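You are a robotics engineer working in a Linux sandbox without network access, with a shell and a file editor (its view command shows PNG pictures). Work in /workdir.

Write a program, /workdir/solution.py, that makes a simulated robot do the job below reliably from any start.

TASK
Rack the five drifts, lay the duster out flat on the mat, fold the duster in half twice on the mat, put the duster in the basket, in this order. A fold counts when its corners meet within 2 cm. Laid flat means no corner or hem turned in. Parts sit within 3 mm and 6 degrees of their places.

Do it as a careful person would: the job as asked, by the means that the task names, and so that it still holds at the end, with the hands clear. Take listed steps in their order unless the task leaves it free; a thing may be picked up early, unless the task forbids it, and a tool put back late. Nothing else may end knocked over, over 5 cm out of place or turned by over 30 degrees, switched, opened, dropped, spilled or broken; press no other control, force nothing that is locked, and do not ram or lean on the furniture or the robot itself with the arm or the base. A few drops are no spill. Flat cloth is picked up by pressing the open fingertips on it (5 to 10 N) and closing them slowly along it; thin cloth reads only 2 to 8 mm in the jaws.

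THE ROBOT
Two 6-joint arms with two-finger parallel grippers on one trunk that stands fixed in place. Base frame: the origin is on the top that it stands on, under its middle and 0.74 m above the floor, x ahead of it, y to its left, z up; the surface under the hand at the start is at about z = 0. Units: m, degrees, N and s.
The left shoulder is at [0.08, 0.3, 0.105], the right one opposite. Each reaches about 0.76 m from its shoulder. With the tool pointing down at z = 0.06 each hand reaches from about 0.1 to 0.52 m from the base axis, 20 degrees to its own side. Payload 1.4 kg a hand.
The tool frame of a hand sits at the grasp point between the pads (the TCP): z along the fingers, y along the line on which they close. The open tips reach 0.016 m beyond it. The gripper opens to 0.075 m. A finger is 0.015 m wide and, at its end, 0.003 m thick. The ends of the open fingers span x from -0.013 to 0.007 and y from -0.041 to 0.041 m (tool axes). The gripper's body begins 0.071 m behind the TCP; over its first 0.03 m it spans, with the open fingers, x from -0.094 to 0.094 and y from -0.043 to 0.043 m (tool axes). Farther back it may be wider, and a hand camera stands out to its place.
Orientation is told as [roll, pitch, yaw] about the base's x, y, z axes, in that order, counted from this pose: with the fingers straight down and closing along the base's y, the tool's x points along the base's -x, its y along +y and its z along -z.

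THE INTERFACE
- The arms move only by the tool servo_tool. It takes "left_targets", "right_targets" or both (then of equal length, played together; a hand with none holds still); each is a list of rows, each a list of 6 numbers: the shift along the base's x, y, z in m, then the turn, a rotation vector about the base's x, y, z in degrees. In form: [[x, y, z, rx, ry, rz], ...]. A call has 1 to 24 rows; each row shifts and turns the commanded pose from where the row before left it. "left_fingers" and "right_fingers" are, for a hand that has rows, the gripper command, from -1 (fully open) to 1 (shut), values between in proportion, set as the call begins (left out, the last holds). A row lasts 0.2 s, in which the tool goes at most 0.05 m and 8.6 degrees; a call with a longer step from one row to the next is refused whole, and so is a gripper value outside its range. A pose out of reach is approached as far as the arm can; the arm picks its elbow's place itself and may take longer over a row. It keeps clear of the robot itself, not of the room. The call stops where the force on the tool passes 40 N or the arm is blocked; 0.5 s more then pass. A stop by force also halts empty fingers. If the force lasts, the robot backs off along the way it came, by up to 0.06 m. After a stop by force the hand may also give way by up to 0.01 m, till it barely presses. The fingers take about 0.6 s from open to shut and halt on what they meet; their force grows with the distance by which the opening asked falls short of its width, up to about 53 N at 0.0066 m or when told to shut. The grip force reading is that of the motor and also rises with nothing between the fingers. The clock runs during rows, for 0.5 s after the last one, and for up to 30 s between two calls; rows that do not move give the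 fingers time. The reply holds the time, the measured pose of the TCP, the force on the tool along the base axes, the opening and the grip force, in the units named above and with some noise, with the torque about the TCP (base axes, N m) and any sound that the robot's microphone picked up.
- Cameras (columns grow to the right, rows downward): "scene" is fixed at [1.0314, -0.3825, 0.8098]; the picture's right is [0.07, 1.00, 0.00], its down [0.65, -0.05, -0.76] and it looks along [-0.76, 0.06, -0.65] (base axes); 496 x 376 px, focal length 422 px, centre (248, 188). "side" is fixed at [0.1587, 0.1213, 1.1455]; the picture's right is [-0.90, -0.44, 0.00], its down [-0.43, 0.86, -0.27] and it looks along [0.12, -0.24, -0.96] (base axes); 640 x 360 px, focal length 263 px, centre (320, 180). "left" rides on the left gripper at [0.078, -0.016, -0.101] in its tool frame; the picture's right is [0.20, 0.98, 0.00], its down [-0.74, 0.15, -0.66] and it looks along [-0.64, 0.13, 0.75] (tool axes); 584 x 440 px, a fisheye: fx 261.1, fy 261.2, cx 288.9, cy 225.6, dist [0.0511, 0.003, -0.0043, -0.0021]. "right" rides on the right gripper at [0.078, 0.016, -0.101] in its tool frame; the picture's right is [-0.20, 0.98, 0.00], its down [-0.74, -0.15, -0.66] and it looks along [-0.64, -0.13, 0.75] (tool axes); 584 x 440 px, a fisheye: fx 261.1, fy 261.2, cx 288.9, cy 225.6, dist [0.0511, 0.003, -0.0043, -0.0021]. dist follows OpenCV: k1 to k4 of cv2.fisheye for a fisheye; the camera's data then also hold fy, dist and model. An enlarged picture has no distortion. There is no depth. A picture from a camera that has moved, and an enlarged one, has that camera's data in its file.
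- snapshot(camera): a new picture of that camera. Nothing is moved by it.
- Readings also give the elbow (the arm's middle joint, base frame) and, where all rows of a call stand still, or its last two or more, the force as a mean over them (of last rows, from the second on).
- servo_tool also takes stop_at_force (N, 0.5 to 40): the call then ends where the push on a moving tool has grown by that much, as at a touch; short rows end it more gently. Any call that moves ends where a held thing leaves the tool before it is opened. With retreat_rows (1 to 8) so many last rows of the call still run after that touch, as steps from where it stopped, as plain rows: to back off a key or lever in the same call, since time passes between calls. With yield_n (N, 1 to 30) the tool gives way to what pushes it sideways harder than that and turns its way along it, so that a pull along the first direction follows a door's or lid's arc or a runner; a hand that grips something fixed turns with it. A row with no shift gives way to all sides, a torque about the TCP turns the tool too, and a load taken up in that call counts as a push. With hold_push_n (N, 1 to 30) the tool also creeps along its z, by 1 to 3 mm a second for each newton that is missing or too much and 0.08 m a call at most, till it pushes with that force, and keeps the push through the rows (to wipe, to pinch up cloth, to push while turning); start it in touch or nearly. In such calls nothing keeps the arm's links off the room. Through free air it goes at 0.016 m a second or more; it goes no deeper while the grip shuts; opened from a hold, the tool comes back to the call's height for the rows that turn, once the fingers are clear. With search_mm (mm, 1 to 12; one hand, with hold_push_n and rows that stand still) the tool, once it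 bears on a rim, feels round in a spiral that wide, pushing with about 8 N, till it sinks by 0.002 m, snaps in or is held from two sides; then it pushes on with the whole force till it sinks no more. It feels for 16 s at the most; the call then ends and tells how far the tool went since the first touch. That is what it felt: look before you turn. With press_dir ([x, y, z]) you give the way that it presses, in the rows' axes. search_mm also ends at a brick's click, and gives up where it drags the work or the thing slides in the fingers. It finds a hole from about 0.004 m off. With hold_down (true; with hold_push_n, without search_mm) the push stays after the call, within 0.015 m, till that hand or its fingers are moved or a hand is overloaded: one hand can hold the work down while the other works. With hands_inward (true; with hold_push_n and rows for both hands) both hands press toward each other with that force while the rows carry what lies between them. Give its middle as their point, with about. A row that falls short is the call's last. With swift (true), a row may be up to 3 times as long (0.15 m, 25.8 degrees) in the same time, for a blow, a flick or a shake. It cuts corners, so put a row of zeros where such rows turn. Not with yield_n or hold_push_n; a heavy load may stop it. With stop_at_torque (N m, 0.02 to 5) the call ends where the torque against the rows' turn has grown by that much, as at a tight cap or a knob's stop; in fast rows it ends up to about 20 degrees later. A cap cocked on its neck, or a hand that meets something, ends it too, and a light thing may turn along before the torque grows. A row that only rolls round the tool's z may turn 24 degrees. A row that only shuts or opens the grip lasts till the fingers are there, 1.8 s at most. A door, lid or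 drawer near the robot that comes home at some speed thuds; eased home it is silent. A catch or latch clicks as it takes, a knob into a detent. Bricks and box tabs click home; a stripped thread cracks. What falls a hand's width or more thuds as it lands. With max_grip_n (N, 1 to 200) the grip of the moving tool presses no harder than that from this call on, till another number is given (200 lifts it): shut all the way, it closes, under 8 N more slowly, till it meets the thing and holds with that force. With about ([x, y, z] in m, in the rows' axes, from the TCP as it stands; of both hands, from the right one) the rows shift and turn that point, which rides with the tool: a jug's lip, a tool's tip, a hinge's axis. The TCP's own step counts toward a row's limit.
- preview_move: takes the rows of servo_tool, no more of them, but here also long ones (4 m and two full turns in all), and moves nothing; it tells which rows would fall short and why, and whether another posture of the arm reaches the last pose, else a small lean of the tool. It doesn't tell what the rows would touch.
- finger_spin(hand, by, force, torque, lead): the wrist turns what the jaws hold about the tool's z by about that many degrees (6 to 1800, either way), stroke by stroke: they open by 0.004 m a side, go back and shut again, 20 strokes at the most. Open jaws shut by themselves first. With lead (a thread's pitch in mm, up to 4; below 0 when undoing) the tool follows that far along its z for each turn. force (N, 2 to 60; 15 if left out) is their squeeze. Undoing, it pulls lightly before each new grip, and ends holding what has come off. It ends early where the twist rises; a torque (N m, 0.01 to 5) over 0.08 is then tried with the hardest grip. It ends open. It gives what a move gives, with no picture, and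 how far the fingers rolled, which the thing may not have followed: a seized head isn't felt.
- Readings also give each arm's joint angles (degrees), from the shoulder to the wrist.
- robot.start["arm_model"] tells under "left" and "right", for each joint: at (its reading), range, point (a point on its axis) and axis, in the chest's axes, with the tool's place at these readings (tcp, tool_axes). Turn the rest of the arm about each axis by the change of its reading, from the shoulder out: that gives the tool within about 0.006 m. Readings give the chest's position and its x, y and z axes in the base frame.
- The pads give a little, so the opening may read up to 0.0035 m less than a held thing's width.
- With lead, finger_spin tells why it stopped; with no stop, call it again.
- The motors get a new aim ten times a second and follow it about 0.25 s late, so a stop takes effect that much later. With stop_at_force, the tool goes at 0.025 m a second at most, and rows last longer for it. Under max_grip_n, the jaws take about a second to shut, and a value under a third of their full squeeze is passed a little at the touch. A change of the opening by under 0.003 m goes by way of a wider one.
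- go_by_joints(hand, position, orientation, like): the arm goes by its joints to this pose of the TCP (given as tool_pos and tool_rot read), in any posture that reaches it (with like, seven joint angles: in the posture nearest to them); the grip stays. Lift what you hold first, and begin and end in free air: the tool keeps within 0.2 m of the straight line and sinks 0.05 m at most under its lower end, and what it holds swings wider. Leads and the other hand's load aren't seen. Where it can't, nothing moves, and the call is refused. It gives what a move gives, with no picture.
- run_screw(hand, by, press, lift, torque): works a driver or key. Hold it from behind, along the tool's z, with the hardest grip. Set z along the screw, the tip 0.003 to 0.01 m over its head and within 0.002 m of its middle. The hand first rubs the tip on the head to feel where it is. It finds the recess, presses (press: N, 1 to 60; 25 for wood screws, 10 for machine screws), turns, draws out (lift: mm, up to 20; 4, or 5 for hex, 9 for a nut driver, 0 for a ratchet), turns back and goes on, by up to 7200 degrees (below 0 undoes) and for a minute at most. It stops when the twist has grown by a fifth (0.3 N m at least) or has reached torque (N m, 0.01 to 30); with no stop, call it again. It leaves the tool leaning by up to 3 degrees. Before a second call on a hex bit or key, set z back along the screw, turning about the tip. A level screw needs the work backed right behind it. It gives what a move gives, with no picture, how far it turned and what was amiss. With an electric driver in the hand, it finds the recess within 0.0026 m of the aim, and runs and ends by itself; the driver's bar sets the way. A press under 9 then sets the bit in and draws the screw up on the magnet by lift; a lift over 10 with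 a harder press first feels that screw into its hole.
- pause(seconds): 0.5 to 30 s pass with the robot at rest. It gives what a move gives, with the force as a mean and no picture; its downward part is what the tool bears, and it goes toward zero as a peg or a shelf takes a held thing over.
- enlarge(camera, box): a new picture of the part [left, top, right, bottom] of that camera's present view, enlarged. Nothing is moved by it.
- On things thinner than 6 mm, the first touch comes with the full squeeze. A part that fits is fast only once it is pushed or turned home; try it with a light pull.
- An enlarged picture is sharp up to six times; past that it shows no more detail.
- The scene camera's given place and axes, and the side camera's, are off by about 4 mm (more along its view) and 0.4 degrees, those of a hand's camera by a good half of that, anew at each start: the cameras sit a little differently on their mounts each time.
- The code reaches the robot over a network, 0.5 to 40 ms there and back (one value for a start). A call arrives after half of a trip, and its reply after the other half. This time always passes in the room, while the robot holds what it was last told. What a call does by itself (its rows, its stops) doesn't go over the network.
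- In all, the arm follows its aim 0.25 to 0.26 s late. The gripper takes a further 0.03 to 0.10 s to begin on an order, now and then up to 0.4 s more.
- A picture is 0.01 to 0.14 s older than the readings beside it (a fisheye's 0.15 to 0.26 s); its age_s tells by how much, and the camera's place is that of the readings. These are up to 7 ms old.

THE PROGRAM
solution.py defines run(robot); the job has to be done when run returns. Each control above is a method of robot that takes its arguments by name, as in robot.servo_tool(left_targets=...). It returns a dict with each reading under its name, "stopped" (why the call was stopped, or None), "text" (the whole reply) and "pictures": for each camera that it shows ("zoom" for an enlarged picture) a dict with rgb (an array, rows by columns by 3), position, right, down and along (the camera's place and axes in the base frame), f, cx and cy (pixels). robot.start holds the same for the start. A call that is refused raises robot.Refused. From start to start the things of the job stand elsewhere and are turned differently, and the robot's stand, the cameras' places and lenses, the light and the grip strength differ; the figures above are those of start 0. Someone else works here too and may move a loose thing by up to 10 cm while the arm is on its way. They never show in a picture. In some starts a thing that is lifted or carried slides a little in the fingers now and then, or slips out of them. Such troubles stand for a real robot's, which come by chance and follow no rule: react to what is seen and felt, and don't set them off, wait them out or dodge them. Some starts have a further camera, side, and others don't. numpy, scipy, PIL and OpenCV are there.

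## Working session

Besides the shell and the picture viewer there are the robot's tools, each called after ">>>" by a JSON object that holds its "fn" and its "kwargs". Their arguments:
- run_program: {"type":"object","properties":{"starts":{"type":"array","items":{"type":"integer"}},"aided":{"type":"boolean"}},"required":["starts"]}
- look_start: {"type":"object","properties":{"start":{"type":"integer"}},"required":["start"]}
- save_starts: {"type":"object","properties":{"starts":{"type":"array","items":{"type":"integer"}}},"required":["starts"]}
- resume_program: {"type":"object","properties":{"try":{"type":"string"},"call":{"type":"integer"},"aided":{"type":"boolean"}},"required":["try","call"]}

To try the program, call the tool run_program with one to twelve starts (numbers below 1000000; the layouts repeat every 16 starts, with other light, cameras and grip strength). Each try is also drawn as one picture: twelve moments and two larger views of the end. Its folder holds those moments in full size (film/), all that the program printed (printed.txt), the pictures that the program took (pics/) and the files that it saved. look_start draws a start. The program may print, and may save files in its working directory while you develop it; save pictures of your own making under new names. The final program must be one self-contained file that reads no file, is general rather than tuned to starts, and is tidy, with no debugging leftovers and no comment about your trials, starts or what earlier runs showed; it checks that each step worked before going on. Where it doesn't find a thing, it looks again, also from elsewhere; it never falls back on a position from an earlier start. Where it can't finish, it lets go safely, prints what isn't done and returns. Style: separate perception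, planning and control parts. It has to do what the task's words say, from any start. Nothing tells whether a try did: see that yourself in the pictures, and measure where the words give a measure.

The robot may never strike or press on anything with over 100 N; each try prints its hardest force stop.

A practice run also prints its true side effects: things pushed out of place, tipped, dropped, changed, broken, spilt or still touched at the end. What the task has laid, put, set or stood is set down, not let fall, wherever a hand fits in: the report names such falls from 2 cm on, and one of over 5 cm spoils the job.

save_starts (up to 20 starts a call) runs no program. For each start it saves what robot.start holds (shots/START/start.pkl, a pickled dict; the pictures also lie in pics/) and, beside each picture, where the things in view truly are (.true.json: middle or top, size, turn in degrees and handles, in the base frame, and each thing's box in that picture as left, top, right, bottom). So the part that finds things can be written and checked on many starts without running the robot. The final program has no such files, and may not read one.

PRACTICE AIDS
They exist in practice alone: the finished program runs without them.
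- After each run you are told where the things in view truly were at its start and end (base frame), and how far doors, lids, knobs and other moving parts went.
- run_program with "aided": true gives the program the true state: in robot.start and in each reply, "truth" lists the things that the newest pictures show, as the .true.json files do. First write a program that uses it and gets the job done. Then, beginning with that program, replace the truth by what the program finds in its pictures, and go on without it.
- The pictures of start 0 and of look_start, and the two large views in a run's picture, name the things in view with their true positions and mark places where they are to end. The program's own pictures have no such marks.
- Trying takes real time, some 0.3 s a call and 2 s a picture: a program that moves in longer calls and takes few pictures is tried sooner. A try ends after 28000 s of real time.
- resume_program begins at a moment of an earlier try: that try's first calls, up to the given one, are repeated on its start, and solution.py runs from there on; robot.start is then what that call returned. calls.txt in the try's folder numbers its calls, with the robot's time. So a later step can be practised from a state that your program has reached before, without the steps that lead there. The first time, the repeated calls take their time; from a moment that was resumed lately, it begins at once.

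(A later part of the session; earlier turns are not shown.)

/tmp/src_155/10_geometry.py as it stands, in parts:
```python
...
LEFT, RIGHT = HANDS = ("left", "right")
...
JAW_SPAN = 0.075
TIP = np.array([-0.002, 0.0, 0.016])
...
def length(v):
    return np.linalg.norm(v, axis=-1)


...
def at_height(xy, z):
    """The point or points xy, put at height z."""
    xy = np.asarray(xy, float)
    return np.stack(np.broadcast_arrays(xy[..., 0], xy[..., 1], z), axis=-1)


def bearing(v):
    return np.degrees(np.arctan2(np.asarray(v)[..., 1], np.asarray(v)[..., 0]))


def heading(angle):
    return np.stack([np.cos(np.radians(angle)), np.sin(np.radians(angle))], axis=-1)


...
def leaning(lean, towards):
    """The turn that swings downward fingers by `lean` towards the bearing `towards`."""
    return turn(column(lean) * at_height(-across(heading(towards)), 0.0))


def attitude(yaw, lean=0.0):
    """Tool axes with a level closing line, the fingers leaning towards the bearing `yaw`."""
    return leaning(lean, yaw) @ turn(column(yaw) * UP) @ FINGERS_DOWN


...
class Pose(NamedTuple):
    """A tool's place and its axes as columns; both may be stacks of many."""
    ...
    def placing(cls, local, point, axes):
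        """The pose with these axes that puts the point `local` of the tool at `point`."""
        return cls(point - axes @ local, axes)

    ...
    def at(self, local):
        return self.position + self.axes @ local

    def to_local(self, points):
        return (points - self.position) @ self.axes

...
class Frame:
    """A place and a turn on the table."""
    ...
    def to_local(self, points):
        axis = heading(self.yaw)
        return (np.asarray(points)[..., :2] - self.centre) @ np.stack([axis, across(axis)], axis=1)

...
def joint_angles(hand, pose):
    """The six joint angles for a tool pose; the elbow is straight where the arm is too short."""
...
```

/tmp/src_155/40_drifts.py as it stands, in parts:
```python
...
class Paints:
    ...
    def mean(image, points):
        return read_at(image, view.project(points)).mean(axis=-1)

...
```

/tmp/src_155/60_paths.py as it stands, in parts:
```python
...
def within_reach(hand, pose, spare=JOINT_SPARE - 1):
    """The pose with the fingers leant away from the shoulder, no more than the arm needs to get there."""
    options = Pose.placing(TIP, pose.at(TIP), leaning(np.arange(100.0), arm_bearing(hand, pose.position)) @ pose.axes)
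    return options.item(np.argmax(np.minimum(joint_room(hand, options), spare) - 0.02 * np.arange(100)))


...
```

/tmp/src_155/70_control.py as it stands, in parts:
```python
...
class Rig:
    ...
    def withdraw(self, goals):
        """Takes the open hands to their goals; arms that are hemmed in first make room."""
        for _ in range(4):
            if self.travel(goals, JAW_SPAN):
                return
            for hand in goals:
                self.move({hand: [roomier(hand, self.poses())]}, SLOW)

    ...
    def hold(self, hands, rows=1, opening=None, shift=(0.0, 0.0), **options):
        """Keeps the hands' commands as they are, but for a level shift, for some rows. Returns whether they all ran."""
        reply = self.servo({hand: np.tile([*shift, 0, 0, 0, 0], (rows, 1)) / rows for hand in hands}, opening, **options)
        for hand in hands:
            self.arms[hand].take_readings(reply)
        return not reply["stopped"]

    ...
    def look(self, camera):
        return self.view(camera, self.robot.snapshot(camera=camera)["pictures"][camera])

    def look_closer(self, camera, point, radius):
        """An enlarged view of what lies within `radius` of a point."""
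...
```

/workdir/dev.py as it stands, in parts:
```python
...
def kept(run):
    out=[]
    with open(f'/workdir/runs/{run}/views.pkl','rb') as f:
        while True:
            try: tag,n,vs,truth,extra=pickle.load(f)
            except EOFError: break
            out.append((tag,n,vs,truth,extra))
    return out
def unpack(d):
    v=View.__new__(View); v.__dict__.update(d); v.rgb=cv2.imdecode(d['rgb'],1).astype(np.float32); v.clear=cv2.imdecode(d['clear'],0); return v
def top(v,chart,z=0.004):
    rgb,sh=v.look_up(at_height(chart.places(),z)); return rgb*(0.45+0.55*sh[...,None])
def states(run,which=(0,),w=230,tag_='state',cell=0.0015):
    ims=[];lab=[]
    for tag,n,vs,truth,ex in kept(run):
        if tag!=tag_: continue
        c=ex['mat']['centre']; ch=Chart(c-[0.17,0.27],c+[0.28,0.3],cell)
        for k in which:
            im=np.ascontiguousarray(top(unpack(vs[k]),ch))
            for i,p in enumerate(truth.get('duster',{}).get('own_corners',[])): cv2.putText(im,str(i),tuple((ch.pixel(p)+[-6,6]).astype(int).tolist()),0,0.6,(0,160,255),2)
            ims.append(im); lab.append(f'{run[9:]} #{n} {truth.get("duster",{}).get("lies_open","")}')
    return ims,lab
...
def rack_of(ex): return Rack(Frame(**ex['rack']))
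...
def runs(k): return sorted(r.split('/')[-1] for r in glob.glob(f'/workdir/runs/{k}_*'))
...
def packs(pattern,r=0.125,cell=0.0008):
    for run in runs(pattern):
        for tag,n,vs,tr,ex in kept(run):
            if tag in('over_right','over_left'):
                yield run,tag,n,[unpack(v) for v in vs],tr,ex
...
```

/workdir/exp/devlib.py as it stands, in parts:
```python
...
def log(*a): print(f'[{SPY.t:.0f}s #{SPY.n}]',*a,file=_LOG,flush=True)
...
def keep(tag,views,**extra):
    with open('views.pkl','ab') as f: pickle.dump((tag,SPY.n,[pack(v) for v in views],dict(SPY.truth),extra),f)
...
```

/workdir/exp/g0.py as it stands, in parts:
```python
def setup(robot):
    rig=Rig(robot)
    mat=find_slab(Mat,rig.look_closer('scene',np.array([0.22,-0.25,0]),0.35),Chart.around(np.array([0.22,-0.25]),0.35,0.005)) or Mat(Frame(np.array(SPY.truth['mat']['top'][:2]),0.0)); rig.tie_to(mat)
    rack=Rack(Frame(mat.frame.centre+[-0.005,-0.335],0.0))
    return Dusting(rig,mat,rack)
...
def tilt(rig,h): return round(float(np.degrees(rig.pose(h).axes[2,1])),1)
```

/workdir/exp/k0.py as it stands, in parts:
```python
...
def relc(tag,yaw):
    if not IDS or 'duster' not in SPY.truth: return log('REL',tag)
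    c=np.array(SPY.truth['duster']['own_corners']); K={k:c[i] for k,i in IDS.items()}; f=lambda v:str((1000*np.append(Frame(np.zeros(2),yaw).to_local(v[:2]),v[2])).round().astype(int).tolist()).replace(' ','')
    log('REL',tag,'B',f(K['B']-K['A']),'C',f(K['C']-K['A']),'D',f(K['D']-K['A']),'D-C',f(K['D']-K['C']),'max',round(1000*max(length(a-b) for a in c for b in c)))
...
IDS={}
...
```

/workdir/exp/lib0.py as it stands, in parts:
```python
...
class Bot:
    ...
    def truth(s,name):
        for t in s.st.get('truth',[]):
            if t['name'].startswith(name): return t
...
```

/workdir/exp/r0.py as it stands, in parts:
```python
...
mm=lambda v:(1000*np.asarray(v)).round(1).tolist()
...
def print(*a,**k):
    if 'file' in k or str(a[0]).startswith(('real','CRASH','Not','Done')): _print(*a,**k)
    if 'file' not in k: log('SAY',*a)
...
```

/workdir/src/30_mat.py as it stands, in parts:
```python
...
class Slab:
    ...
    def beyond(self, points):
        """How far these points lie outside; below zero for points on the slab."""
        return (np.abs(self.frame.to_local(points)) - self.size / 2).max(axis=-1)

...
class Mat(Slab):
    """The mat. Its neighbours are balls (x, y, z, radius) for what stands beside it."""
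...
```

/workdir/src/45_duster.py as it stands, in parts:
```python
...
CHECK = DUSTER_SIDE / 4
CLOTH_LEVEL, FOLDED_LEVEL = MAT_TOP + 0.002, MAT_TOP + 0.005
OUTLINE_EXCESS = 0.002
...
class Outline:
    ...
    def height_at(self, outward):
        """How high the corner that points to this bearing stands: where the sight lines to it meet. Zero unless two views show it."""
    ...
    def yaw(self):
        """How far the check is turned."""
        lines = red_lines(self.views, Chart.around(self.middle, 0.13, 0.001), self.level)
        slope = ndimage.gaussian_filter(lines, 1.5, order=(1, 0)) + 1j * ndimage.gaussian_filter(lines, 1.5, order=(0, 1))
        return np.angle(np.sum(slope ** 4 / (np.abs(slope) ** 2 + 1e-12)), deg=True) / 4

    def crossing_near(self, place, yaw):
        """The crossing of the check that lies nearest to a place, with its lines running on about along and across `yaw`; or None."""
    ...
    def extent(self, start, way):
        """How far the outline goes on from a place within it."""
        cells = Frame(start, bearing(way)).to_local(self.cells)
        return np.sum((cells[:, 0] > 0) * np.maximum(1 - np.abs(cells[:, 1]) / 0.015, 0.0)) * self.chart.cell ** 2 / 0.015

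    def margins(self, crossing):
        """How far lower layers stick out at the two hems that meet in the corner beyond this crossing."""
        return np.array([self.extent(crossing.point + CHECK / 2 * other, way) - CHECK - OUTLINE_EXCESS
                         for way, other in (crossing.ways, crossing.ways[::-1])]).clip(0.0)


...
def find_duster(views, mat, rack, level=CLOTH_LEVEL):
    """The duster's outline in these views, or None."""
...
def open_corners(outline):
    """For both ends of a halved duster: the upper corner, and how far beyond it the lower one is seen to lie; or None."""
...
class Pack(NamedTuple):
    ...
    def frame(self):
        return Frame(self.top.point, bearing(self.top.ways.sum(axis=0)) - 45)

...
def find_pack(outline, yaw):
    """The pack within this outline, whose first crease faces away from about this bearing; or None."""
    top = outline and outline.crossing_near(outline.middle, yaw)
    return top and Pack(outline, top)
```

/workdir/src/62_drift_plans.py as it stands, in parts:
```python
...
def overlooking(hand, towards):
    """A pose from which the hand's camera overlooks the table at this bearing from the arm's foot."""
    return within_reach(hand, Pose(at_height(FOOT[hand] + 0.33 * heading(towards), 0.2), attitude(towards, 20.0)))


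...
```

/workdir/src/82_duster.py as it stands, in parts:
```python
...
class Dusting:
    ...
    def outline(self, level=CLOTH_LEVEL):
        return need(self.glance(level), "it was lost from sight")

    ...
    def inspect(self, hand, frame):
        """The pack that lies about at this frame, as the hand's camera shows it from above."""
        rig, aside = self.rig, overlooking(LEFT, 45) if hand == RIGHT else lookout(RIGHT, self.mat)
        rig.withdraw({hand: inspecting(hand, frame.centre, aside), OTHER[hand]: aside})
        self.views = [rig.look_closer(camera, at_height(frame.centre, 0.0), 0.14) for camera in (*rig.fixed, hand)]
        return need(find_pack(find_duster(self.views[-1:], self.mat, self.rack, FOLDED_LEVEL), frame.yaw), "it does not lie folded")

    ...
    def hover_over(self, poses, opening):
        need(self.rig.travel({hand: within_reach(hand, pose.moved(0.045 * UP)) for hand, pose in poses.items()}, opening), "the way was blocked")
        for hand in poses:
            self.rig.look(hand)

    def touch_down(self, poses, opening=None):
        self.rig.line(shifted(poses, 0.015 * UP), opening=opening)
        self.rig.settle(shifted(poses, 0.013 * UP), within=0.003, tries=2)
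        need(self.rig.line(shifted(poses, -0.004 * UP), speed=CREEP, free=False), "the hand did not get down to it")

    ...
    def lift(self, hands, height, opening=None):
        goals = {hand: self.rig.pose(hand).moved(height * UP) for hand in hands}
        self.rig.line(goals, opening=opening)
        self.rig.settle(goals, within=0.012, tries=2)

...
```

```bash
cd /workdir && ./rs 158
```

```text
== runs/158_start179
#40 The green drift: it is not where it was.
#194 The orange drift: it would not go into its tube.
tip tip tip tip diagonal edge hem back back hem back 
#516 flat 0123 B-A [304,-31,-4] D-C [-305,39,15] z [5,1,6,21] max 440
fold 
#537 half -6 0123 B-A [4,-8,0] D-C [1,5,-9] z [4,4,13,4] max 321
#556 half -3 0123 B-A [-3,-2,2] D-C [0,-1,-9] z [4,6,13,4] max 316
#577 half 0 0123 B-A [-12,4,0] D-C [1,-6,-8] z [4,4,12,4] max 318
#588 laid [-8. 13.] B [-11,7,0] C [2,18,0] D [8,-8,20] D-C [6,-26,20] max 33
#599 laid [-0. 10.] B [-12,8,0] C [8,13,0] D [14,-12,19] D-C [6,-25,19] max 38
#612 mat gap 23 B [-13,7,0] C [7,14,0] D [15,-12,19] D-C [8,-25,19] max 38
#629 mat gap 22 B [-13,6,0] C [12,12,0] D [17,-12,21] D-C [5,-24,21] max 40
#629 its corners do not meet.
tip tip 
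#674 Not done: folding the duster and putting it in the basket (time).
== runs/158_start180
tip tip diagonal edge back 
#269 flat 2103 B-A [317,9,-3] D-C [-318,-2,0] z [7,4,4,4] max 449
fold STOP 
#291 it does not lie folded in half.
hem 
#320 too little of it lies on the table.
tip tip tip tip tip tip diagonal edge back 
#539 flat 0123 B-A [305,1,0] D-C [-315,-5,-1] z [14,14,9,8] max 441
fold 
#605 half -5 0123 B-A [-3,-12,12] D-C [2,2,-11] z [4,16,15,4] max 318
#624 half 0 0123 B-A [-10,-4,11] D-C [1,-6,-9] z [4,15,13,4] max 316
#634 laid [ 2. -5.] B [-14,-1,10] C [-1,8,6] D [18,-20,7] D-C [19,-28,1] max 37
#647 mat gap 37 B [-8,3,5] C [0,9,3] D [21,-17,6] D-C [22,-26,3] max 36
#662 mat gap 24 B [-7,3,4] C [3,10,5] D [18,-9,9] D-C [15,-20,4] max 29
#679 mat gap 24 B [-6,6,2] C [2,14,3] D [14,-2,11] D-C [12,-16,8] max 24
#696 mat gap 19 B [-7,6,3] C [0,19,0] D [9,8,12] D-C [8,-11,12] max 19
#712 scooped 0.0038 B [2,5,2] C [7,17,0] D [11,1,12] D-C [4,-16,12] max 20
#724 basket gap 17 B [-11,8,4] C [-9,22,2] D [-2,5,11] D-C [6,-16,9] max 23
#728 Done: the drifts are racked and the folded duster lies in the basket.
== runs/158_start181
tip tip diagonal edge STOP hem back 
#321 flat 0123 B-A [316,10,-1] D-C [-318,-7,0] z [4,3,5,5] max 451
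fold 
#352 half -3 0123 B-A [1,-2,1] D-C [1,0,-5] z [4,5,9,4] max 317
#374 half 2 0123 B-A [-13,10,-2] D-C [-1,-12,-5] z [6,4,9,4] max 326
#385 laid [-3.  2.] B [-13,11,1] C [-4,13,0] D [13,-6,0] D-C [17,-19,0] max 31
#399 mat gap 27 B [-14,10,1] C [-4,12,0] D [15,-5,0] D-C [20,-16,0] max 33
#416 mat gap 23 B [-13,11,0] C [-5,18,-1] D [12,2,-1] D-C [17,-15,0] max 27
#432 mat gap 23 B [-14,11,1] C [-7,22,0] D [8,8,0] D-C [14,-14,0] max 23
#432 its corners do not meet.
tip tip diagonal STOP 
#497 the move was cut short.
tip diagonal edge hem back back 
#647 Not done: folding the duster and putting it in the basket (time).
== runs/158_start182
#68 The green drift: it is not where it was.
#148 The orange drift: it would not go into its tube.
tip tip diagonal edge hem back 
#363 flat 0123 B-A [315,-1,-3] D-C [-316,6,2] z [7,4,1,3] max 447
fold 
#390 half -3 0123 B-A [1,0,3] D-C [-1,-2,-1] z [4,7,5,4] max 317
#411 half -3 0123 B-A [-3,4,3] D-C [-2,-5,-1] z [4,7,5,4] max 321
#432 half 4 0123 B-A [-17,12,0] D-C [-6,-18,0] z [4,4,5,5] max 329
#443 laid [-11.  10.] B [-16,13,0] C [-3,12,0] D [8,-2,2] D-C [11,-14,2] max 28
#454 laid [11.  2.] B [-17,13,0] C [-1,8,3] D [13,-7,1] D-C [14,-15,-2] max 36
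#467 mat gap 24 B [-18,11,1] C [-2,8,2] D [15,-6,2] D-C [16,-14,0] max 37
#484 mat gap 15 B [-17,13,0] C [-3,11,1] D [8,6,1] D-C [11,-5,0] max 26
#499 the fingers did not take its four layers.
#517 mat gap 13 B [-12,12,0] C [3,9,1] D [12,2,1] D-C [8,-8,0] max 26
#533 scooped 0.0047 B [-14,10,2] C [2,6,2] D [9,-4,2] D-C [8,-11,0] max 27
#552 basket gap 21 B [-19,4,1] C [1,4,1] D [14,-14,4] D-C [13,-18,3] max 38
#570 basket gap 19 B [-18,8,0] C [1,7,6] D [10,-9,8] D-C [9,-16,2] max 34
#588 basket gap 18 B [-18,7,0] C [1,6,4] D [9,-8,7] D-C [9,-14,3] max 32
#592 Done: the drifts are racked and the folded duster lies in the basket.
== runs/158_start183
tip diagonal edge 
#227 too little of it lies on the table.
tip tip diagonal edge hem back 
#386 flat 2103 B-A [316,13,-3] D-C [-314,-9,3] z [7,4,1,4] max 445
fold 
#422 half 1 2103 B-A [3,-1,2] D-C [0,1,-2] z [9,11,8,6] max 317
#433 laid [3. 3.] B [3,-1,2] C [-22,-5,-1] D [0,-2,3] D-C [22,3,4] max 26
#447 mat gap 2 B [3,1,1] C [-27,-14,3] D [17,-3,9] D-C [44,10,6] max 45
#462 scooped 0.0042 B [3,-1,1] C [-27,-14,2] D [17,-5,7] D-C [44,9,5] max 45
#475 basket gap 2 B [-2,3,2] C [-25,-4,2] D [33,-6,1] D-C [57,-3,-1] max 57
#479 Done: the drifts are racked and the folded duster lies in the basket.
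== runs/158_start184
STOP 
#14 The blue drift: it did not get to the rack.
tip tip tip diagonal edge hem back 
#332 flat 2103 B-A [312,13,-5] D-C [-316,-12,-4] z [9,4,8,4] max 445
fold 
#362 half 0 2103 B-A [2,-8,1] D-C [-1,2,-2] z [4,5,12,10] max 319
#373 laid [1. 1.] B [2,-6,1] C [-2,8,2] D [7,-12,1] D-C [9,-20,-1] max 22
#389 mat gap 22 B [3,-6,1] C [-2,8,1] D [9,-11,1] D-C [11,-19,0] max 22
#405 mat gap 24 B [-1,4,0] C [-5,18,0] D [4,1,1] D-C [9,-17,1] max 19
#422 mat gap 12 B [-2,5,0] C [-5,18,0] D [0,8,3] D-C [5,-10,3] max 19
#439 scooped 0.0048 B [-2,5,0] C [0,18,0] D [5,5,5] D-C [5,-13,5] max 18
#451 basket gap 20 B [-4,3,1] C [-5,17,0] D [4,1,2] D-C [9,-17,2] max 19
#466 basket gap 20 B [-2,4,0] C [-3,18,0] D [5,0,2] D-C [8,-18,2] max 20
#483 basket gap 21 B [-2,3,0] C [-4,18,0] D [4,0,2] D-C [8,-18,2] max 20
#499 basket gap 19 B [-2,4,0] C [-2,14,0] D [4,0,5] D-C [6,-14,5] max 16
#499 it does not lie in the basket.
tip tip tip diagonal tip diagonal 
#639 Not done: folding the duster and putting it in the basket (time).
== runs/158_start185
STOP 
#102 The green drift: it did not get to the rack.
tip tip tip diagonal edge hem back 
#355 flat 2301 B-A [311,-15,-3] D-C [-317,18,0] z [4,1,4,4] max 447
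fold 
#376 half -9 2301 B-A [35,-15,0] D-C [3,16,0] z [4,4,4,4] max 332
#394 half 0 2301 B-A [33,-7,0] D-C [1,5,-1] z [4,4,5,4] max 320
#405 laid [  5. -13.] B [33,-7,0] C [31,2,2] D [44,-29,0] D-C [13,-31,-2] max 53
#415 laid [ 1. -3.] B [33,-7,0] C [27,10,0] D [40,-19,0] D-C [13,-29,0] max 44
#428 mat gap 36 B [34,-1,0] C [26,14,0] D [45,-13,0] D-C [19,-27,0] max 47
#445 mat gap 23 B [34,-3,0] C [25,16,0] D [38,-2,0] D-C [13,-18,0] max 38
#462 mat gap 20 B [34,-4,0] C [23,22,0] D [34,5,0] D-C [11,-17,0] max 35
#479 mat gap 20 B [34,-4,0] C [23,24,0] D [34,8,0] D-C [10,-16,0] max 35
#479 its corners do not meet.
tip diagonal edge back back tip 
#621 Not done: folding the duster and putting it in the basket (time).
== runs/158_start186
tip tip diagonal STOP 
#184 the move was cut short.
tip diagonal edge hem back hem back back 
#394 flat 0123 B-A [308,-27,12] D-C [-315,17,0] z [4,16,4,4] max 448
fold 
#416 half -4 0123 B-A [-7,-15,9] D-C [2,1,0] z [10,19,6,6] max 318
#435 half -1 0123 B-A [-22,-5,11] D-C [1,-10,-2] z [8,19,11,9] max 317
#455 half 0 0123 B-A [-29,-4,10] D-C [1,-11,-2] z [9,19,11,9] max 317
#465 laid [-11.   4.] B [-27,5,5] C [-5,8,11] D [3,-23,-6] D-C [7,-31,-17] max 42
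#479 mat gap 43 B [-21,5,1] C [1,12,5] D [4,-23,-2] D-C [4,-35,-7] max 37
#495 mat gap 34 B [-21,7,1] C [2,19,0] D [7,-2,0] D-C [5,-22,0] max 30
#512 mat gap 32 B [-22,7,-1] C [2,22,-2] D [5,3,-2] D-C [2,-19,0] max 28
#529 mat gap 36 B [-22,9,-3] C [2,24,-3] D [5,6,-3] D-C [2,-18,0] max 28
#529 its corners do not meet.
tip diagonal tip diagonal 
#621 Not done: folding the duster and putting it in the basket (time).
== runs/158_start187
#57 The blue drift: it would not go into its tube.
tip tip diagonal edge hem back 
#389 flat 0123 B-A [317,6,-7] D-C [-318,-4,5] z [8,1,1,6] max 448
fold 
#419 half -6 0123 B-A [1,-5,2] D-C [1,5,-1] z [4,6,5,4] max 322
#436 half -2 0123 B-A [-6,2,1] D-C [-1,-1,-2] z [4,5,6,4] max 317
#457 half -2 0123 B-A [-10,4,0] D-C [-1,-3,-2] z [4,4,6,4] max 319
#478 half 1 0123 B-A [-18,10,-2] D-C [1,-10,-2] z [6,4,6,4] max 326
#488 laid [ 1. 12.] B [-18,10,0] C [-1,20,2] D [15,-12,2] D-C [16,-32,0] max 40
#502 mat gap 35 B [-17,11,0] C [0,20,2] D [14,-12,2] D-C [14,-32,0] max 39
#518 mat gap 22 B [-17,12,0] C [2,21,2] D [10,1,4] D-C [8,-20,2] max 29
#533 mat gap 21 B [-18,13,0] C [3,22,1] D [11,3,4] D-C [8,-19,3] max 31
#549 mat gap 19 B [-17,13,0] C [4,21,1] D [12,4,6] D-C [7,-17,5] max 30
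#549 its corners do not meet.
tip tip diagonal edge hem 
#672 Not done: folding the duster and putting it in the basket (time).
== runs/158_start188
#115 The green drift: it is not where it was.
tip tip diagonal edge 
#242 too little of it lies on the table.
tip diagonal edge 
#315 too little of it lies on the table.
tip tip diagonal edge hem back hem back 
#528 flat 0123 B-A [316,-8,-4] D-C [-314,13,0] z [8,4,1,1] max 446
fold 
#558 half -9 0123 B-A [-10,-11,2] D-C [0,11,0] z [4,6,4,4] max 320
#576 half -5 0123 B-A [-9,-3,4] D-C [-2,11,0] z [4,8,4,4] max 316
#594 half -5 0123 B-A [-16,4,3] D-C [-3,6,0] z [4,7,4,4] max 314
#613 half -6 0123 B-A [-26,10,2] D-C [-3,-2,0] z [4,6,4,4] max 314
#625 laid [ 12. -25.] B [-27,14,3] C [-13,16,17] D [12,-35,0] D-C [25,-51,-17] max 62
#635 laid [-0. 11.] B [-29,14,2] C [-29,43,3] D [0,-4,2] D-C [29,-47,-1] max 55
#648 mat gap inf B [-28,13,2] C [-30,41,5] D [1,-5,2] D-C [31,-46,-3] max 56
#648 its corners do not meet.
#648 Not done: folding the duster and putting it in the basket (time).
== runs/158_start190
tip diagonal edge hem back 
#272 flat 0123 B-A [316,6,-4] D-C [-316,-5,0] z [8,4,1,1] max 447
fold 
#295 half -2 0123 B-A [1,-2,2] D-C [0,2,-2] z [4,6,12,10] max 318
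#314 half -2 0123 B-A [-4,3,2] D-C [-2,-2,0] z [4,6,10,10] max 318
#333 half 0 0123 B-A [-10,7,3] D-C [-4,-7,2] z [4,7,10,12] max 322
#343 laid [-5.  1.] B [-11,8,1] C [0,-3,4] D [7,-15,0] D-C [7,-12,-4] max 29
#356 mat gap 32 B [-11,7,2] C [0,-3,3] D [10,-14,0] D-C [10,-11,-3] max 31
#373 mat gap 13 B [-11,4,3] C [-2,-3,2] D [3,-7,0] D-C [5,-4,-2] max 18
#389 scooped 0.0037 B [-5,6,1] C [3,-3,3] D [-4,-35,5] D-C [-8,-32,2] max 41
#406 basket gap 26 B [-19,9,0] C [-14,3,2] D [-12,-39,5] D-C [2,-43,3] max 49
#424 basket gap 24 B [-19,14,-2] C [-16,8,-1] D [-10,-31,2] D-C [6,-39,3] max 46
#444 basket gap 22 B [-17,14,-3] C [-15,9,-2] D [-16,-30,3] D-C [0,-39,5] max 45
#462 basket gap 23 B [-18,14,-1] C [-16,9,0] D [-16,-33,4] D-C [0,-42,4] max 48
#462 its corners do not meet.
tip tip tip diagonal edge hem back 
#643 Not done: folding the duster and putting it in the basket (time).
== runs/158_start191
tip tip diagonal edge hem back back hem back 
#358 flat 2103 B-A [316,0,-1] D-C [-315,5,-2] z [4,3,3,1] max 447
fold 
#385 half 1 2103 B-A [1,-2,4] D-C [1,0,-4] z [4,8,11,7] max 317
#395 laid [  7. -11.] B [1,-1,2] C [-4,5,1] D [15,-19,2] D-C [19,-24,1] max 30
#405 laid [ 2. -6.] B [-1,-1,2] C [-4,0,3] D [8,-15,4] D-C [12,-16,1] max 20
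#418 mat gap 23 B [1,-1,2] C [-3,0,3] D [11,-15,2] D-C [14,-15,-1] max 21
#435 mat gap 4 B [1,-2,2] C [-3,2,2] D [6,-4,2] D-C [9,-6,0] max 11
#451 scooped 0.0038 B [6,-1,0] C [4,1,1] D [16,-16,2] D-C [12,-17,1] max 23
#465 basket gap 18 B [0,2,1] C [1,2,3] D [10,-12,6] D-C [9,-14,3] max 18
#481 basket gap 16 B [-2,4,1] C [1,3,2] D [7,-8,9] D-C [6,-11,7] max 17
#485 Done: the drifts are racked and the folded duster lies in the basket.
```

```bash
cd /workdir && cat exp/b5.py exp/b4.py var; sed -n '451,467p' runs/158_start184/calls.txt | cut -c1-420; grep -n "#4[56][0-9]\]" runs/158_start184/log.txt | cut -c1-260 | head -30; sed -n 1,195p src/70_control.py
```

```text
VAR=dict(modes='pp')
def main(robot):
    globals().update(VAR); D=setup(robot); IDS.update(zip('ABCD',map(int,VAR.get('ids','2103'))))
    pack=D.inspect(RIGHT,Frame(np.array(SPY.truth['duster']['centre'][:2]),0.0)); rig=D.rig
    for mode in VAR['modes']:
        if mode=='s': D.nudge(RIGHT,pack)
        else:
            pose,margin=nudging(RIGHT,pack); out=heading(pack.frame.yaw+NUDGE_WAY)
            D.hover_over({RIGHT:pose},JAW_SPAN); D.touch_down({RIGHT:pose},NUDGE_OPENING); rig.hold([RIGHT],rows=5,**PAT_PUSH); p0=rig.pose(RIGHT).at(TIP)[:2]
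            rig.hold([RIGHT],rows=2,shift=0.01*out,**PAT_PUSH)
            for k in (1,2):
                rig.hold([RIGHT],rows=2,opening=NUDGE_OPENING-k*0.009,shift=0.004*out,**PAT_PUSH); rig.look('scene'); relc(f'step {1000*(rig.pose(RIGHT).at(TIP)[:2]-p0)@out:.0f}',0)
            D.lift([RIGHT],0.05)
        pack=D.inspect(RIGHT,pack.frame)
VAR=dict()
def main(robot):
    globals().update(VAR); D=setup(robot); IDS.update(zip('ABCD',map(int,VAR.get('ids','2103'))))
    D.stow(D.take_up(Frame(np.array(SPY.truth['duster']['centre'][:2]),0.0)))
#!/bin/bash
# ./var file "k=v,..."  : sets VAR in exp/file and builds
cd /workdir; sed -i "s/^VAR=dict(.*/VAR=dict($2)/" exp/$1.py; ./mk r0 g0 k0 w0 $3 $1
451 620.3 s enlarge
452 625.8 s servo_tool
453 625.8 s snapshot
454 625.8 s enlarge
455 627.4 s servo_tool
456 629.2 s servo_tool
457 630.7 s servo_tool
458 631.6 s servo_tool
459 633.1 s servo_tool
460 634.5 s servo_tool
461 636.1 s servo_tool
462 641.1 s servo_tool
463 641.1 s enlarge
464 641.1 s enlarge
465 641.2 s snapshot
466 641.2 s enlarge
467 646.3 s servo_tool
116:[620s #451] REL basket gap 20 B [-4,3,1] C [-5,17,0] D [4,1,2] D-C [9,-17,2] max 19
117:[631s #457]   press {'left': ([304.0, 79.9, 8.7], 8.6, -0.9)}
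118:[632s #458]   press {'left': ([312.6, 85.2, 8.4], 7.3, -0.7)}
119:[641s #466] REL basket gap 20 B [-2,4,0] C [-3,18,0] D [5,0,2] D-C [8,-18,2] max 20


# ======================================================================================
# Control
# ======================================================================================

FAST, SLOW, CREEP = 0.2, 0.1, 0.03
TRAVEL_HEIGHT = 0.1
MOST_SHORTFALL = 0.02
JOINT_LAG = np.array([0.35, 1.15, 1.15, 1.1, 0.8, 0.8])


class Arm:
    """One arm: what it reads, where it truly is, and how far each joint's command leads its reading."""

    def __init__(self, hand, reply):
        self.hand = hand
        self.error = ArmError(hand)
        self.lag = JOINT_LAG.copy()
        self.lead = np.zeros(6)
        self.free = True
        self.take_readings(reply)

    def take_readings(self, reply):
        axes = Rotation.from_euler("xyz", reply[f"{self.hand}_tool_rot"], degrees=True).as_matrix() @ FINGERS_DOWN
        self.read = Pose(np.array(reply[f"{self.hand}_tool_pos"]), axes)
        self.angles = joint_angles(self.hand, self.read)
        self.opening = reply[f"{self.hand}_grip_width"]

    @property
    def pose(self):
        return self.read.changed(self.error.of_tool(self.read))

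    def angles_for(self, pose):
        """What the joints read when the tool truly is at this pose."""
        read = pose
        for _ in range(3):
            read = pose.changed(-self.error.of_tool(read))
        return np.clip(joint_angles(self.hand, within_reach(self.hand, read, 3.0)), JOINT_LOW + 2, JOINT_HIGH - 3)

    def commands_for(self, course):
        """The joint commands, from the present one on, that lead the joints along a course in spite of friction."""
        lead, commands = np.clip(self.lead, -self.lag, self.lag), [self.angles + self.lead]
        for angles, change in zip(course, np.diff(course, axis=0, prepend=[self.angles])):
            lead = np.clip(lead + 60 * change * np.abs(change), -self.lag, self.lag)
            commands.append(np.clip(angles + lead, JOINT_LOW, JOINT_HIGH - 1))
        return np.array(commands)

    def note_move(self, reply, command, free):
        """Takes in the reply to a move that ended at this command. Moves through free air show how great the lags are."""
        before, lead_before = self.angles, self.lead
        self.take_readings(reply)
        self.error.forget_play(np.abs(self.angles - before))
        lead = np.zeros(6) if reply["stopped"] else command - self.angles
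        if free and self.free:
            turned_back = (lead * lead_before < -0.2 * self.lag ** 2) & ((self.angles - before) * lead > 0.1 * self.lag)
            self.lag = np.clip(self.lag + 0.4 * turned_back * (np.abs(lead) - self.lag), 0.6 * JOINT_LAG, 1.4 * JOINT_LAG)
        self.lead, self.free = np.clip(lead, -self.lag, self.lag) if free else lead, free


class Rig:
    """The robot, moved in true poses and giving pictures that are tied to the table."""

    def __init__(self, robot):
        self.robot = robot
        self.arms = {hand: Arm(hand, robot.start) for hand in HANDS}
        self.fixed = {name: View(picture) for name, picture in robot.start["pictures"].items() if name not in HANDS}
        self.slab = None

    def pose(self, hand):
        return self.arms[hand].pose

    def poses(self):
        return {hand: self.pose(hand) for hand in HANDS}

    def opening(self, hand):
        return self.arms[hand].opening

    def servo(self, rows, opening, **options):
        """Sends each hand's rows; `opening` is None, one width for all of these hands or a width for each."""
        for hand in rows:
            options[f"{hand}_targets"] = np.asarray(rows[hand], float).tolist()
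            if opening is not None:
                width = opening[hand] if isinstance(opening, dict) else opening
                options[f"{hand}_fingers"] = float(np.clip(1 - 2 * width / JAW_SPAN, -1, 1))
        return self.robot.servo_tool(**options)

    def move(self, paths, speed=FAST, opening=None, free=True, onward=False, **options):
        """Takes each hand through its poses, to end in free air or in touch. Returns whether the move ran to its end.

        A move `onward` begins at its first pose, which the hand was told before and may not have reached.
        """
        courses = {hand: np.array([self.arms[hand].angles, *map(self.arms[hand].angles_for, path)][onward:])
                   for hand, path in paths.items()}
        courses, now = timed(courses, speed), {hand: arm.read for hand, arm in self.arms.items()}
        room = gap_between_arms({**now, **{hand: tool_pose(hand, course) for hand, course in courses.items()}}).min()
        if room < min(ARM_SPARE / 3, gap_between_arms(now) - 0.005):
            return False
        commands = in_short_rows({hand: self.arms[hand].commands_for(course) for hand, course in courses.items()})
        done, rows, shortfall = 0, len(next(iter(commands.values()))) - 1, 0.0
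        while done < rows:
            reply = self.servo({hand: rows_along(hand, angles[done:done + 25]) for hand, angles in commands.items()}, opening, **options)
            short = re.search(r"out of reach.*?row (\d+).*?short by ([\d.]+) m", reply["text"])
            done = done + int(short[1]) if short else min(done + 24, rows)
            for hand, angles in commands.items():
                self.arms[hand].note_move(reply, angles[done], free and not short)
            shortfall += max(float(short[2]), 0.003) if short else 0.0
            if reply["stopped"] or shortfall > MOST_SHORTFALL:
                return False
        return True

    def line(self, *stations, speed=SLOW, **options):
        """Takes the hands straight from station to station, each a pose for every hand that moves."""
        now = self.poses()
        paths = {hand: straight(hand, now[hand], *(station[hand] for station in stations), count=2 + 6 // len(stations))
                 for hand in stations[0]}
        return self.move(steered(paths, now), speed, **options)

    def travel(self, goals, opening=None):
        """Takes the hands to their goals, over all that lies on the table."""
        def raised(poses):
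            return {hand: within_reach(hand, pose.moved(max(TRAVEL_HEIGHT - pose.at(TIP)[2], 0.0) * UP))
                    for hand, pose in poses.items()}

        now = self.poses()
        above_now, above_goals = raised({hand: now[hand] for hand in goals}), raised(goals)
        return all(self.move({hand: straight(hand, now[hand], above_now[hand], count=3) + path
                              + straight(hand, above_goals[hand], goals[hand], count=3)
                              for hand, path in paths.items()}, opening=opening)
                   for paths in swings({**now, **above_now}, above_goals))

    def withdraw(self, goals):
        """Takes the open hands to their goals; arms that are hemmed in first make room."""
        for _ in range(4):
            if self.travel(goals, JAW_SPAN):
                return
            for hand in goals:
                self.move({hand: [roomier(hand, self.poses())]}, SLOW)

    def settle(self, goals, within=0.002, tries=3):
        """Corrects what is left between the hands, in free air, and their goals."""
        for _ in range(tries):
            off = {hand: [goal] for hand, goal in goals.items() if length(goal.at(TIP) - self.pose(hand).at(TIP)) > within}
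            if not off:
                break
            self.move(off, CREEP)

    def hold(self, hands, rows=1, opening=None, shift=(0.0, 0.0), **options):
        """Keeps the hands' commands as they are, but for a level shift, for some rows. Returns whether they all ran."""
        reply = self.servo({hand: np.tile([*shift, 0, 0, 0, 0], (rows, 1)) / rows for hand in hands}, opening, **options)
        for hand in hands:
            self.arms[hand].take_readings(reply)
        return not reply["stopped"]

    def tie_to(self, slab):
        """Has all further pictures tied to this slab, or to none."""
        self.slab = slab
        for arm in self.arms.values():
            arm.error.loosen()

    def view(self, camera, picture):
        view = View(picture)
        view.hide(TRUNK_PARTS)
        for hand, arm in self.arms.items():
            view.hide(arm_parts(hand, arm.read if hand == camera else arm.pose, arm.opening, hand != camera))
        if camera in HANDS:
            self.arms[camera].error.learn(view, self.arms[camera].read, self.slab)
        elif self.slab:
            tie(view, self.slab, view.position, np.zeros(6), np.diag(np.repeat([0.008, 1.1], 3) ** 2))
        return view

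    def look(self, camera):
        return self.view(camera, self.robot.snapshot(camera=camera)["pictures"][camera])

    def look_closer(self, camera, point, radius):
        """An enlarged view of what lies within `radius` of a point."""
        whole = self.look(camera) if camera in HANDS else self.fixed[camera]
        size = np.array(whole.clear.shape[::-1])
        pixels = whole.project(point + at_height(radius * heading(np.arange(0, 360, 30)), 0.0))
        half = min((np.ptp(pixels, axis=0) / size).max(), 1.0) * size / 2
        middle = np.clip((pixels.min(axis=0) + pixels.max(axis=0)) / 2, half, size - half)
        box = np.append(middle - half, middle + half).round().astype(int).tolist()
        return self.view(camera, self.robot.enlarge(camera=camera, box=box)["pictures"]["zoom"])


def rows_along(hand, angles):
    return tool_pose(hand, angles[:-1]).step_to(tool_pose(hand, angles[1:]))


def in_short_rows(commands):
    """Each hand's joint commands, with more put in wherever a row would be too long for the robot."""
    rows = np.array([rows_along(hand, angles) for hand, angles in commands.items()])
    pieces = 1 + np.maximum(length(rows[..., :3]) / 0.049, length(rows[..., 3:]) / 8.4).max(axis=0).astype(int)
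    return {hand: np.vstack([angles[:1], *(np.linspace(a, b, n + 1)[1:] for a, b, n in zip(angles, angles[1:], pieces))])
            for hand, angles in commands.items()}
```

```bash
cd /workdir
grep -n "def setup" -A22 exp/*.py | head -50; cat exp/w0.py
cat > /tmp/q1.py <<'E'
from dev import *
for pat in ('14[89]','15[0-8]'):
  for run,tag,n,views,tr,ex in packs(pat):
    if not ex.get('ids') or 'duster' not in tr: continue
    mat=Mat(Frame(**ex['mat'])); p=find_pack(find_duster(views[:1],mat,rack_of(ex),FOLDED_LEVEL),ex['yaw'])
    if not p: continue
    c=np.array(tr['duster']['own_corners']); K={k:p.frame.to_local(c[i,:2])*1000 for k,i in ex['ids'].items()}
    w=p.top.ways; back=[p.outline.extent(p.top.point+s*CHECK*o,-a)-CHECK-OUTLINE_EXCESS for a,o in (w,w[::-1]) for s in (0.6,-0.5)]
    f=lambda v:str(np.round(v).astype(int).tolist()).replace(' ','')
    print(run[:3],run[9:],tag[5],n,'gap',f(min(1000*p.gap,99)),'back',f(1000*np.array(back)),'mar',f(1000*p.outline.margins(p.top)),'ang',round(bearing(w[1])-bearing(w[0]))%360,'B',f(K['B']-K['A']),'C',f(K['C']-K['A']),'D',f(K['D']-K['A']),'max',round(1000*max(length(a-b) for a in c for b in c)),flush=True)
E
cat > /tmp/q2.py <<'E'
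from dev import *
for run in runs('14[0-9]')+runs('15[0-8]'):
  try: K=kept(run)
  except Exception: continue
  last=None
  for tag,n,vs,tr,ex in K:
    first=tag=='fold' and last!='fold'; 
    if tag!='tip': last=tag
    if not first or 'duster' not in tr: continue
    mat=Mat(Frame(**ex['mat'])); o=find_duster([unpack(v) for v in vs],mat,rack_of(ex))
    e=o and open_corners(o)
    if not e: continue
    c=np.array(tr['duster']['own_corners']); yaw=o.yaw(); f=lambda v:str(np.round(1000*np.array(v)).astype(int).tolist()).replace(' ','')
    out=[]
    for side,(corner,shift) in zip((-45,45),e):
        cr=o.crossing_near(o.middle+CHECK*heading(yaw+2*side),yaw+side-45); fw,sw=(cr.ways[::-1] if side<0 else cr.ways)
        p=c[np.argsort(length(c[:,:2]-corner.point))[:2]]; p=p[p[:,2].argsort()]
        out+=['|',f(shift),'true',f(p[0]-p[1]),'z',f(p[1,2]),'back',f(o.extent(cr.point+0.5*CHECK*sw,-fw)-CHECK-OUTLINE_EXCESS),'h',f(o.height_at(side))]
    print(run[:3],run[9:],n,'yaw',round(yaw),'area',round(o.area,2),*out,flush=True)
E
(nohup python3 - < /tmp/q1.py > /tmp/q1.txt 2>&1 &) ; (nohup python3 - < /tmp/q2.py > /tmp/q2.txt 2>&1 &)
```

```text
exp/c1.py:21:def setup(robot):
exp/c1.py-22-    rig=Rig(robot); park(rig)
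exp/c1.py-23-    mat=find_mat(rig.look_closer('scene',np.array([0.22,-0.25,0]),0.33)); rig.slabs.append(mat); log('mat',mat.frame)
exp/c1.py-24-    return rig
exp/c1.py-25-def pinch_pose(h,spot,line,other,yaw_near=None):
exp/c1.py-26-    yaw,lean=box_points(arm_bearing(h,spot)+np.arange(-125,126,5.),np.arange(-30,41,5.),[0]).T[:2]
exp/c1.py-27-    low=Pose.placing(TIP,at_height(spot,0.005+0.006*np.abs(np.sin(np.radians(lean)))),attitude(yaw,lean))
exp/c1.py-28-    hard=hardship(h,low)+hardship(h,low.moved(0.03*UP))+crowding({h:low,OTHER[h]:other})
exp/c1.py-29-    cost=30*hard+np.abs(wrap(yaw+90-line,180))+0.7*np.abs(lean)+0.1*np.abs(wrap(yaw-(arm_bearing(h,spot) if yaw_near is None else yaw_near)))
exp/c1.py-30-    i=cost.argmin()
exp/c1.py-31-    return low.item(i) if hard[i]<4 else None
exp/c1.py-32-def tilt(rig,h): return round(float(np.degrees(rig.pose(h).axes[2,1])),1)
exp/c1.py-33-def fingers(ws): return {h+'_fingers':float(1-2*w/JAW_SPAN) for h,w in ws.items()}
exp/c1.py-34-def pinch(rig,poses,ws,how=0,lift=0.03):
exp/c1.py-35-    rig.travel({h:within_reach(h,p.moved(0.045*UP)) for h,p in poses.items()},opening=0.05)
exp/c1.py-36-    for h in poses: rig.look(h)
exp/c1.py-37-    rig.line({h:p.moved(0.015*UP) for h,p in poses.items()},free=False,**fingers(ws))
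exp/c1.py-38-    rig.line({h:p.moved((-0.004 if how==0 else -0.009)*UP) for h,p in poses.items()},speed=CREEP,free=False)
exp/c1.py-39-    if how==0: rig.hold(poses,5,hold_push_n=8,press_dir=[0,0,-1])
exp/c1.py-40-    info={}
exp/c1.py-41-    for h in poses:
exp/c1.py-42-        t0=tilt(rig,h); rig.look(h); info[h]=[rig.pose(h),f'how {how} tilt {t0} {tilt(rig,h)} off {(1000*poses[h].to_local(rig.pose(h).position)).round()} Fz {SPY.last[h+"_wrist_force"][2]}']
exp/c1.py-43-    if how==0: rig.hold(poses,5,opening=0,hold_push_n=8,press_dir=[0,0,-1],max_grip_n=200)
--
exp/g0.py:1:def setup(robot):
exp/g0.py-2-    rig=Rig(robot)
exp/g0.py-3-    mat=find_slab(Mat,rig.look_closer('scene',np.array([0.22,-0.25,0]),0.35),Chart.around(np.array([0.22,-0.25]),0.35,0.005)) or Mat(Frame(np.array(SPY.truth['mat']['top'][:2]),0.0)); rig.tie_to(mat)
exp/g0.py-4-    rack=Rack(Frame(mat.frame.centre+[-0.005,-0.335],0.0))
exp/g0.py-5-    return Dusting(rig,mat,rack)
exp/g0.py-6-def racked(robot):
exp/g0.py-7-    rig=Rig(robot); rack=search_for(rig,Rack,np.array([0.24,-0.6]),0.24,(-88,-40,-65))
exp/g0.py-8-    try:
exp/g0.py-9-        if not globals().get('SKIP'): Racking(rig,rack).run()
exp/g0.py-10-    except GiveUp as e: print('Not racked',e)
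exp/g0.py-11-    log('RACKED')
exp/g0.py-12-    return Dusting(rig,search_for(rig,Mat,np.array([0.22,-0.25]),0.35,(-47,0,30)),rack)
exp/g0.py-13-def corner_tips(o):
exp/g0.py-14-    """near-right, far-right, far-left, near-left"""
exp/g0.py-15-    return [max(o.tips,key=lambda t:t.point@d) for d in ([-1,-1],[1,-1],[1,1],[-1,1])]
exp/g0.py-16-def peek(D,tag='peek'): keep(tag,[D.rig.look_closer('scene',at_height(D.mat.frame.centre+[0.08,0],0.05),0.27)],mat=D.mat.frame.__dict__); cloth_truth(tag)
exp/g0.py-17-@after(Rig,"hold")
exp/g0.py-18-def _(s,r,hands,*a,**k):
exp/g0.py-19-    if 'hold_push_n' in k and k.get('opening') is None: log('  press',{h:(mm(s.pose(h).at(TIP)),SPY.last[h+'_wrist_force'][2],tilt(s,h)) for h in hands})
exp/g0.py-20-def tilt(rig,h): return round(float(np.degrees(rig.pose(h).axes[2,1])),1)
def zoom(D,tag='z',r=0.2,cams=('scene',),p=None):
    p=at_height(flat_place(D.mat)+[0.06,0],0.04) if p is None else p
    for c in cams: keep(tag,[D.rig.look_closer(c,p,r)])
    cloth_truth(tag); log(spread())
```

```bash
cd /workdir && cat > exp/n7.py <<'E'
VAR=dict()
def xnudge(D,hand,pack,windup=0.01,close=0.018,share=0.22,mix=0.29,back=0.036,push=6,lean=-1,opening=0.06,look=True):
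    rig=D.rig; P={"hold_push_n":push,"press_dir":[0,0,-1]}
    margins=pack.outline.margins(pack.top); way,other=pack.top.ways[[1,0]]
    towards=bearing(way-mix*other); out=heading(towards)
    pin=pack.top.corner.point-back*other+max(0.7*margins[1],0.009)*way
    spot=at_height(pin-(opening/2+0.0015)*out,CLOTH_LEVEL)
    options=(Pose.placing(TIP,spot,leaning(lean,towards)@attitude(towards+side)) for side in (-90,90))
    pose=within_reach(hand,min(options,key=lambda pose:abs(joint_angles(hand,pose)[5])))
    log('REL nudge',hand,mm(margins),joint_angles(hand,pose).round().tolist())
    if hand==RIGHT and D.mat.beyond(pack.outline.middle)>0: rig.withdraw({LEFT:overlooking(LEFT,45)})
    D.hover_over({hand:pose},JAW_SPAN); D.touch_down({hand:pose},opening); rig.hold([hand],rows=5,**P); p0=rig.pose(hand).at(TIP)[:2]
    def note(tag):
        if look: keep('n',[rig.look_closer(hand,rig.pose(hand).at(TIP),0.06)])
        else: rig.look('scene')
        relc(f'{tag} {1000*(rig.pose(hand).at(TIP)[:2]-p0)@out:.0f} F {SPY.last[hand+"_wrist_force"]} tilt {tilt(rig,hand)}',pack.frame.yaw)
    note('down')
    rig.hold([hand],rows=2,shift=windup*out,**P); note('wound')
    for k in (0.5,1):
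        rig.hold([hand],rows=2,opening=opening-k*close,shift=share*close*out,**P); note('step')
    D.lift([hand],0.05)
def main(robot):
    D=setup(robot); IDS.update(zip('ABCD',map(int,VAR.get('ids','2103'))))
    t=SPY.truth['duster']; c=np.array(t['centre'][:2]); looker=LEFT if D.mat.beyond(c)>0 else RIGHT
    pack=D.inspect(looker,Frame(c,bearing(np.array(t['own_corners']).mean(axis=0)[:2]-c)-45))
    log('REL basket',SPY.truth.get('basket'))
    for hand,kw in VAR['modes']:
        xnudge(D,hand,pack,**kw); pack=D.inspect(looker,pack.frame)
E
./var n7 "modes=[('left',{}),('right',{})]"
```

```text
(no output)
```

>>> {"fn": "resume_program", "kwargs": {"try": "158_start184", "call": 451, "aided": true}}

```text
start 184: the program ran to its end; ended at 690 s after 61 calls; force stops 0; side effects: none; picture: runs/159_start184/film.png
truly, at the start (base frame, m): red bearing drift middle [0.335, -0.569, 0.025], turned -78.0 degrees; purple bearing drift middle [0.354, -0.695, 0.025], turned -18.0 degrees; blue bearing drift middle [0.277, -0.449, 0.028], turned -157.0 degrees; green bearing drift middle [0.41, -0.701, 0.025], turned 49.0 degrees; orange bearing drift middle [0.33, -0.614, 0.025], turned -172.0 degrees; duster middle [0.234, -0.252, 0.028], its own corners [[0.201, -0.309, 0.004], [0.139, -0.246, 0.004], [0.286, -0.221, 0.004], [0.314, -0.307, 0.004]], 20% lying open; mat top [0.22, -0.3, 0.003], turned 90.0 degrees; cloth basket top [0.259, 0.119, 0.004], turned 99.0 degrees; basket middle [0.259, 0.119, 0.02], turned 99.0 degrees; clipboard middle [-0.105, -0.72, 0.009], turned 176.0 degrees
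truly, at the end (base frame, m): red bearing drift middle [0.227, -0.683, 0.033], turned 176.0 degrees; purple bearing drift middle [0.227, -0.635, 0.033], turned -31.0 degrees; blue bearing drift middle [0.227, -0.587, 0.033], turned -106.0 degrees; green bearing drift middle [0.175, -0.663, 0.033], turned 26.0 degrees; orange bearing drift middle [0.175, -0.607, 0.033], turned 167.0 degrees; duster middle [0.281, 0.132, 0.011], its own corners [[0.377, 0.086, 0.005], [0.372, 0.089, 0.005], [0.37, 0.086, 0.005], [0.368, 0.078, 0.015]], 26% lying open; mat top [0.22, -0.3, 0.003], turned 90.0 degrees; cloth basket top [0.259, 0.119, 0.004], turned 99.0 degrees; basket middle [0.259, 0.119, 0.02], turned 99.0 degrees
real 86 cpu 5
```

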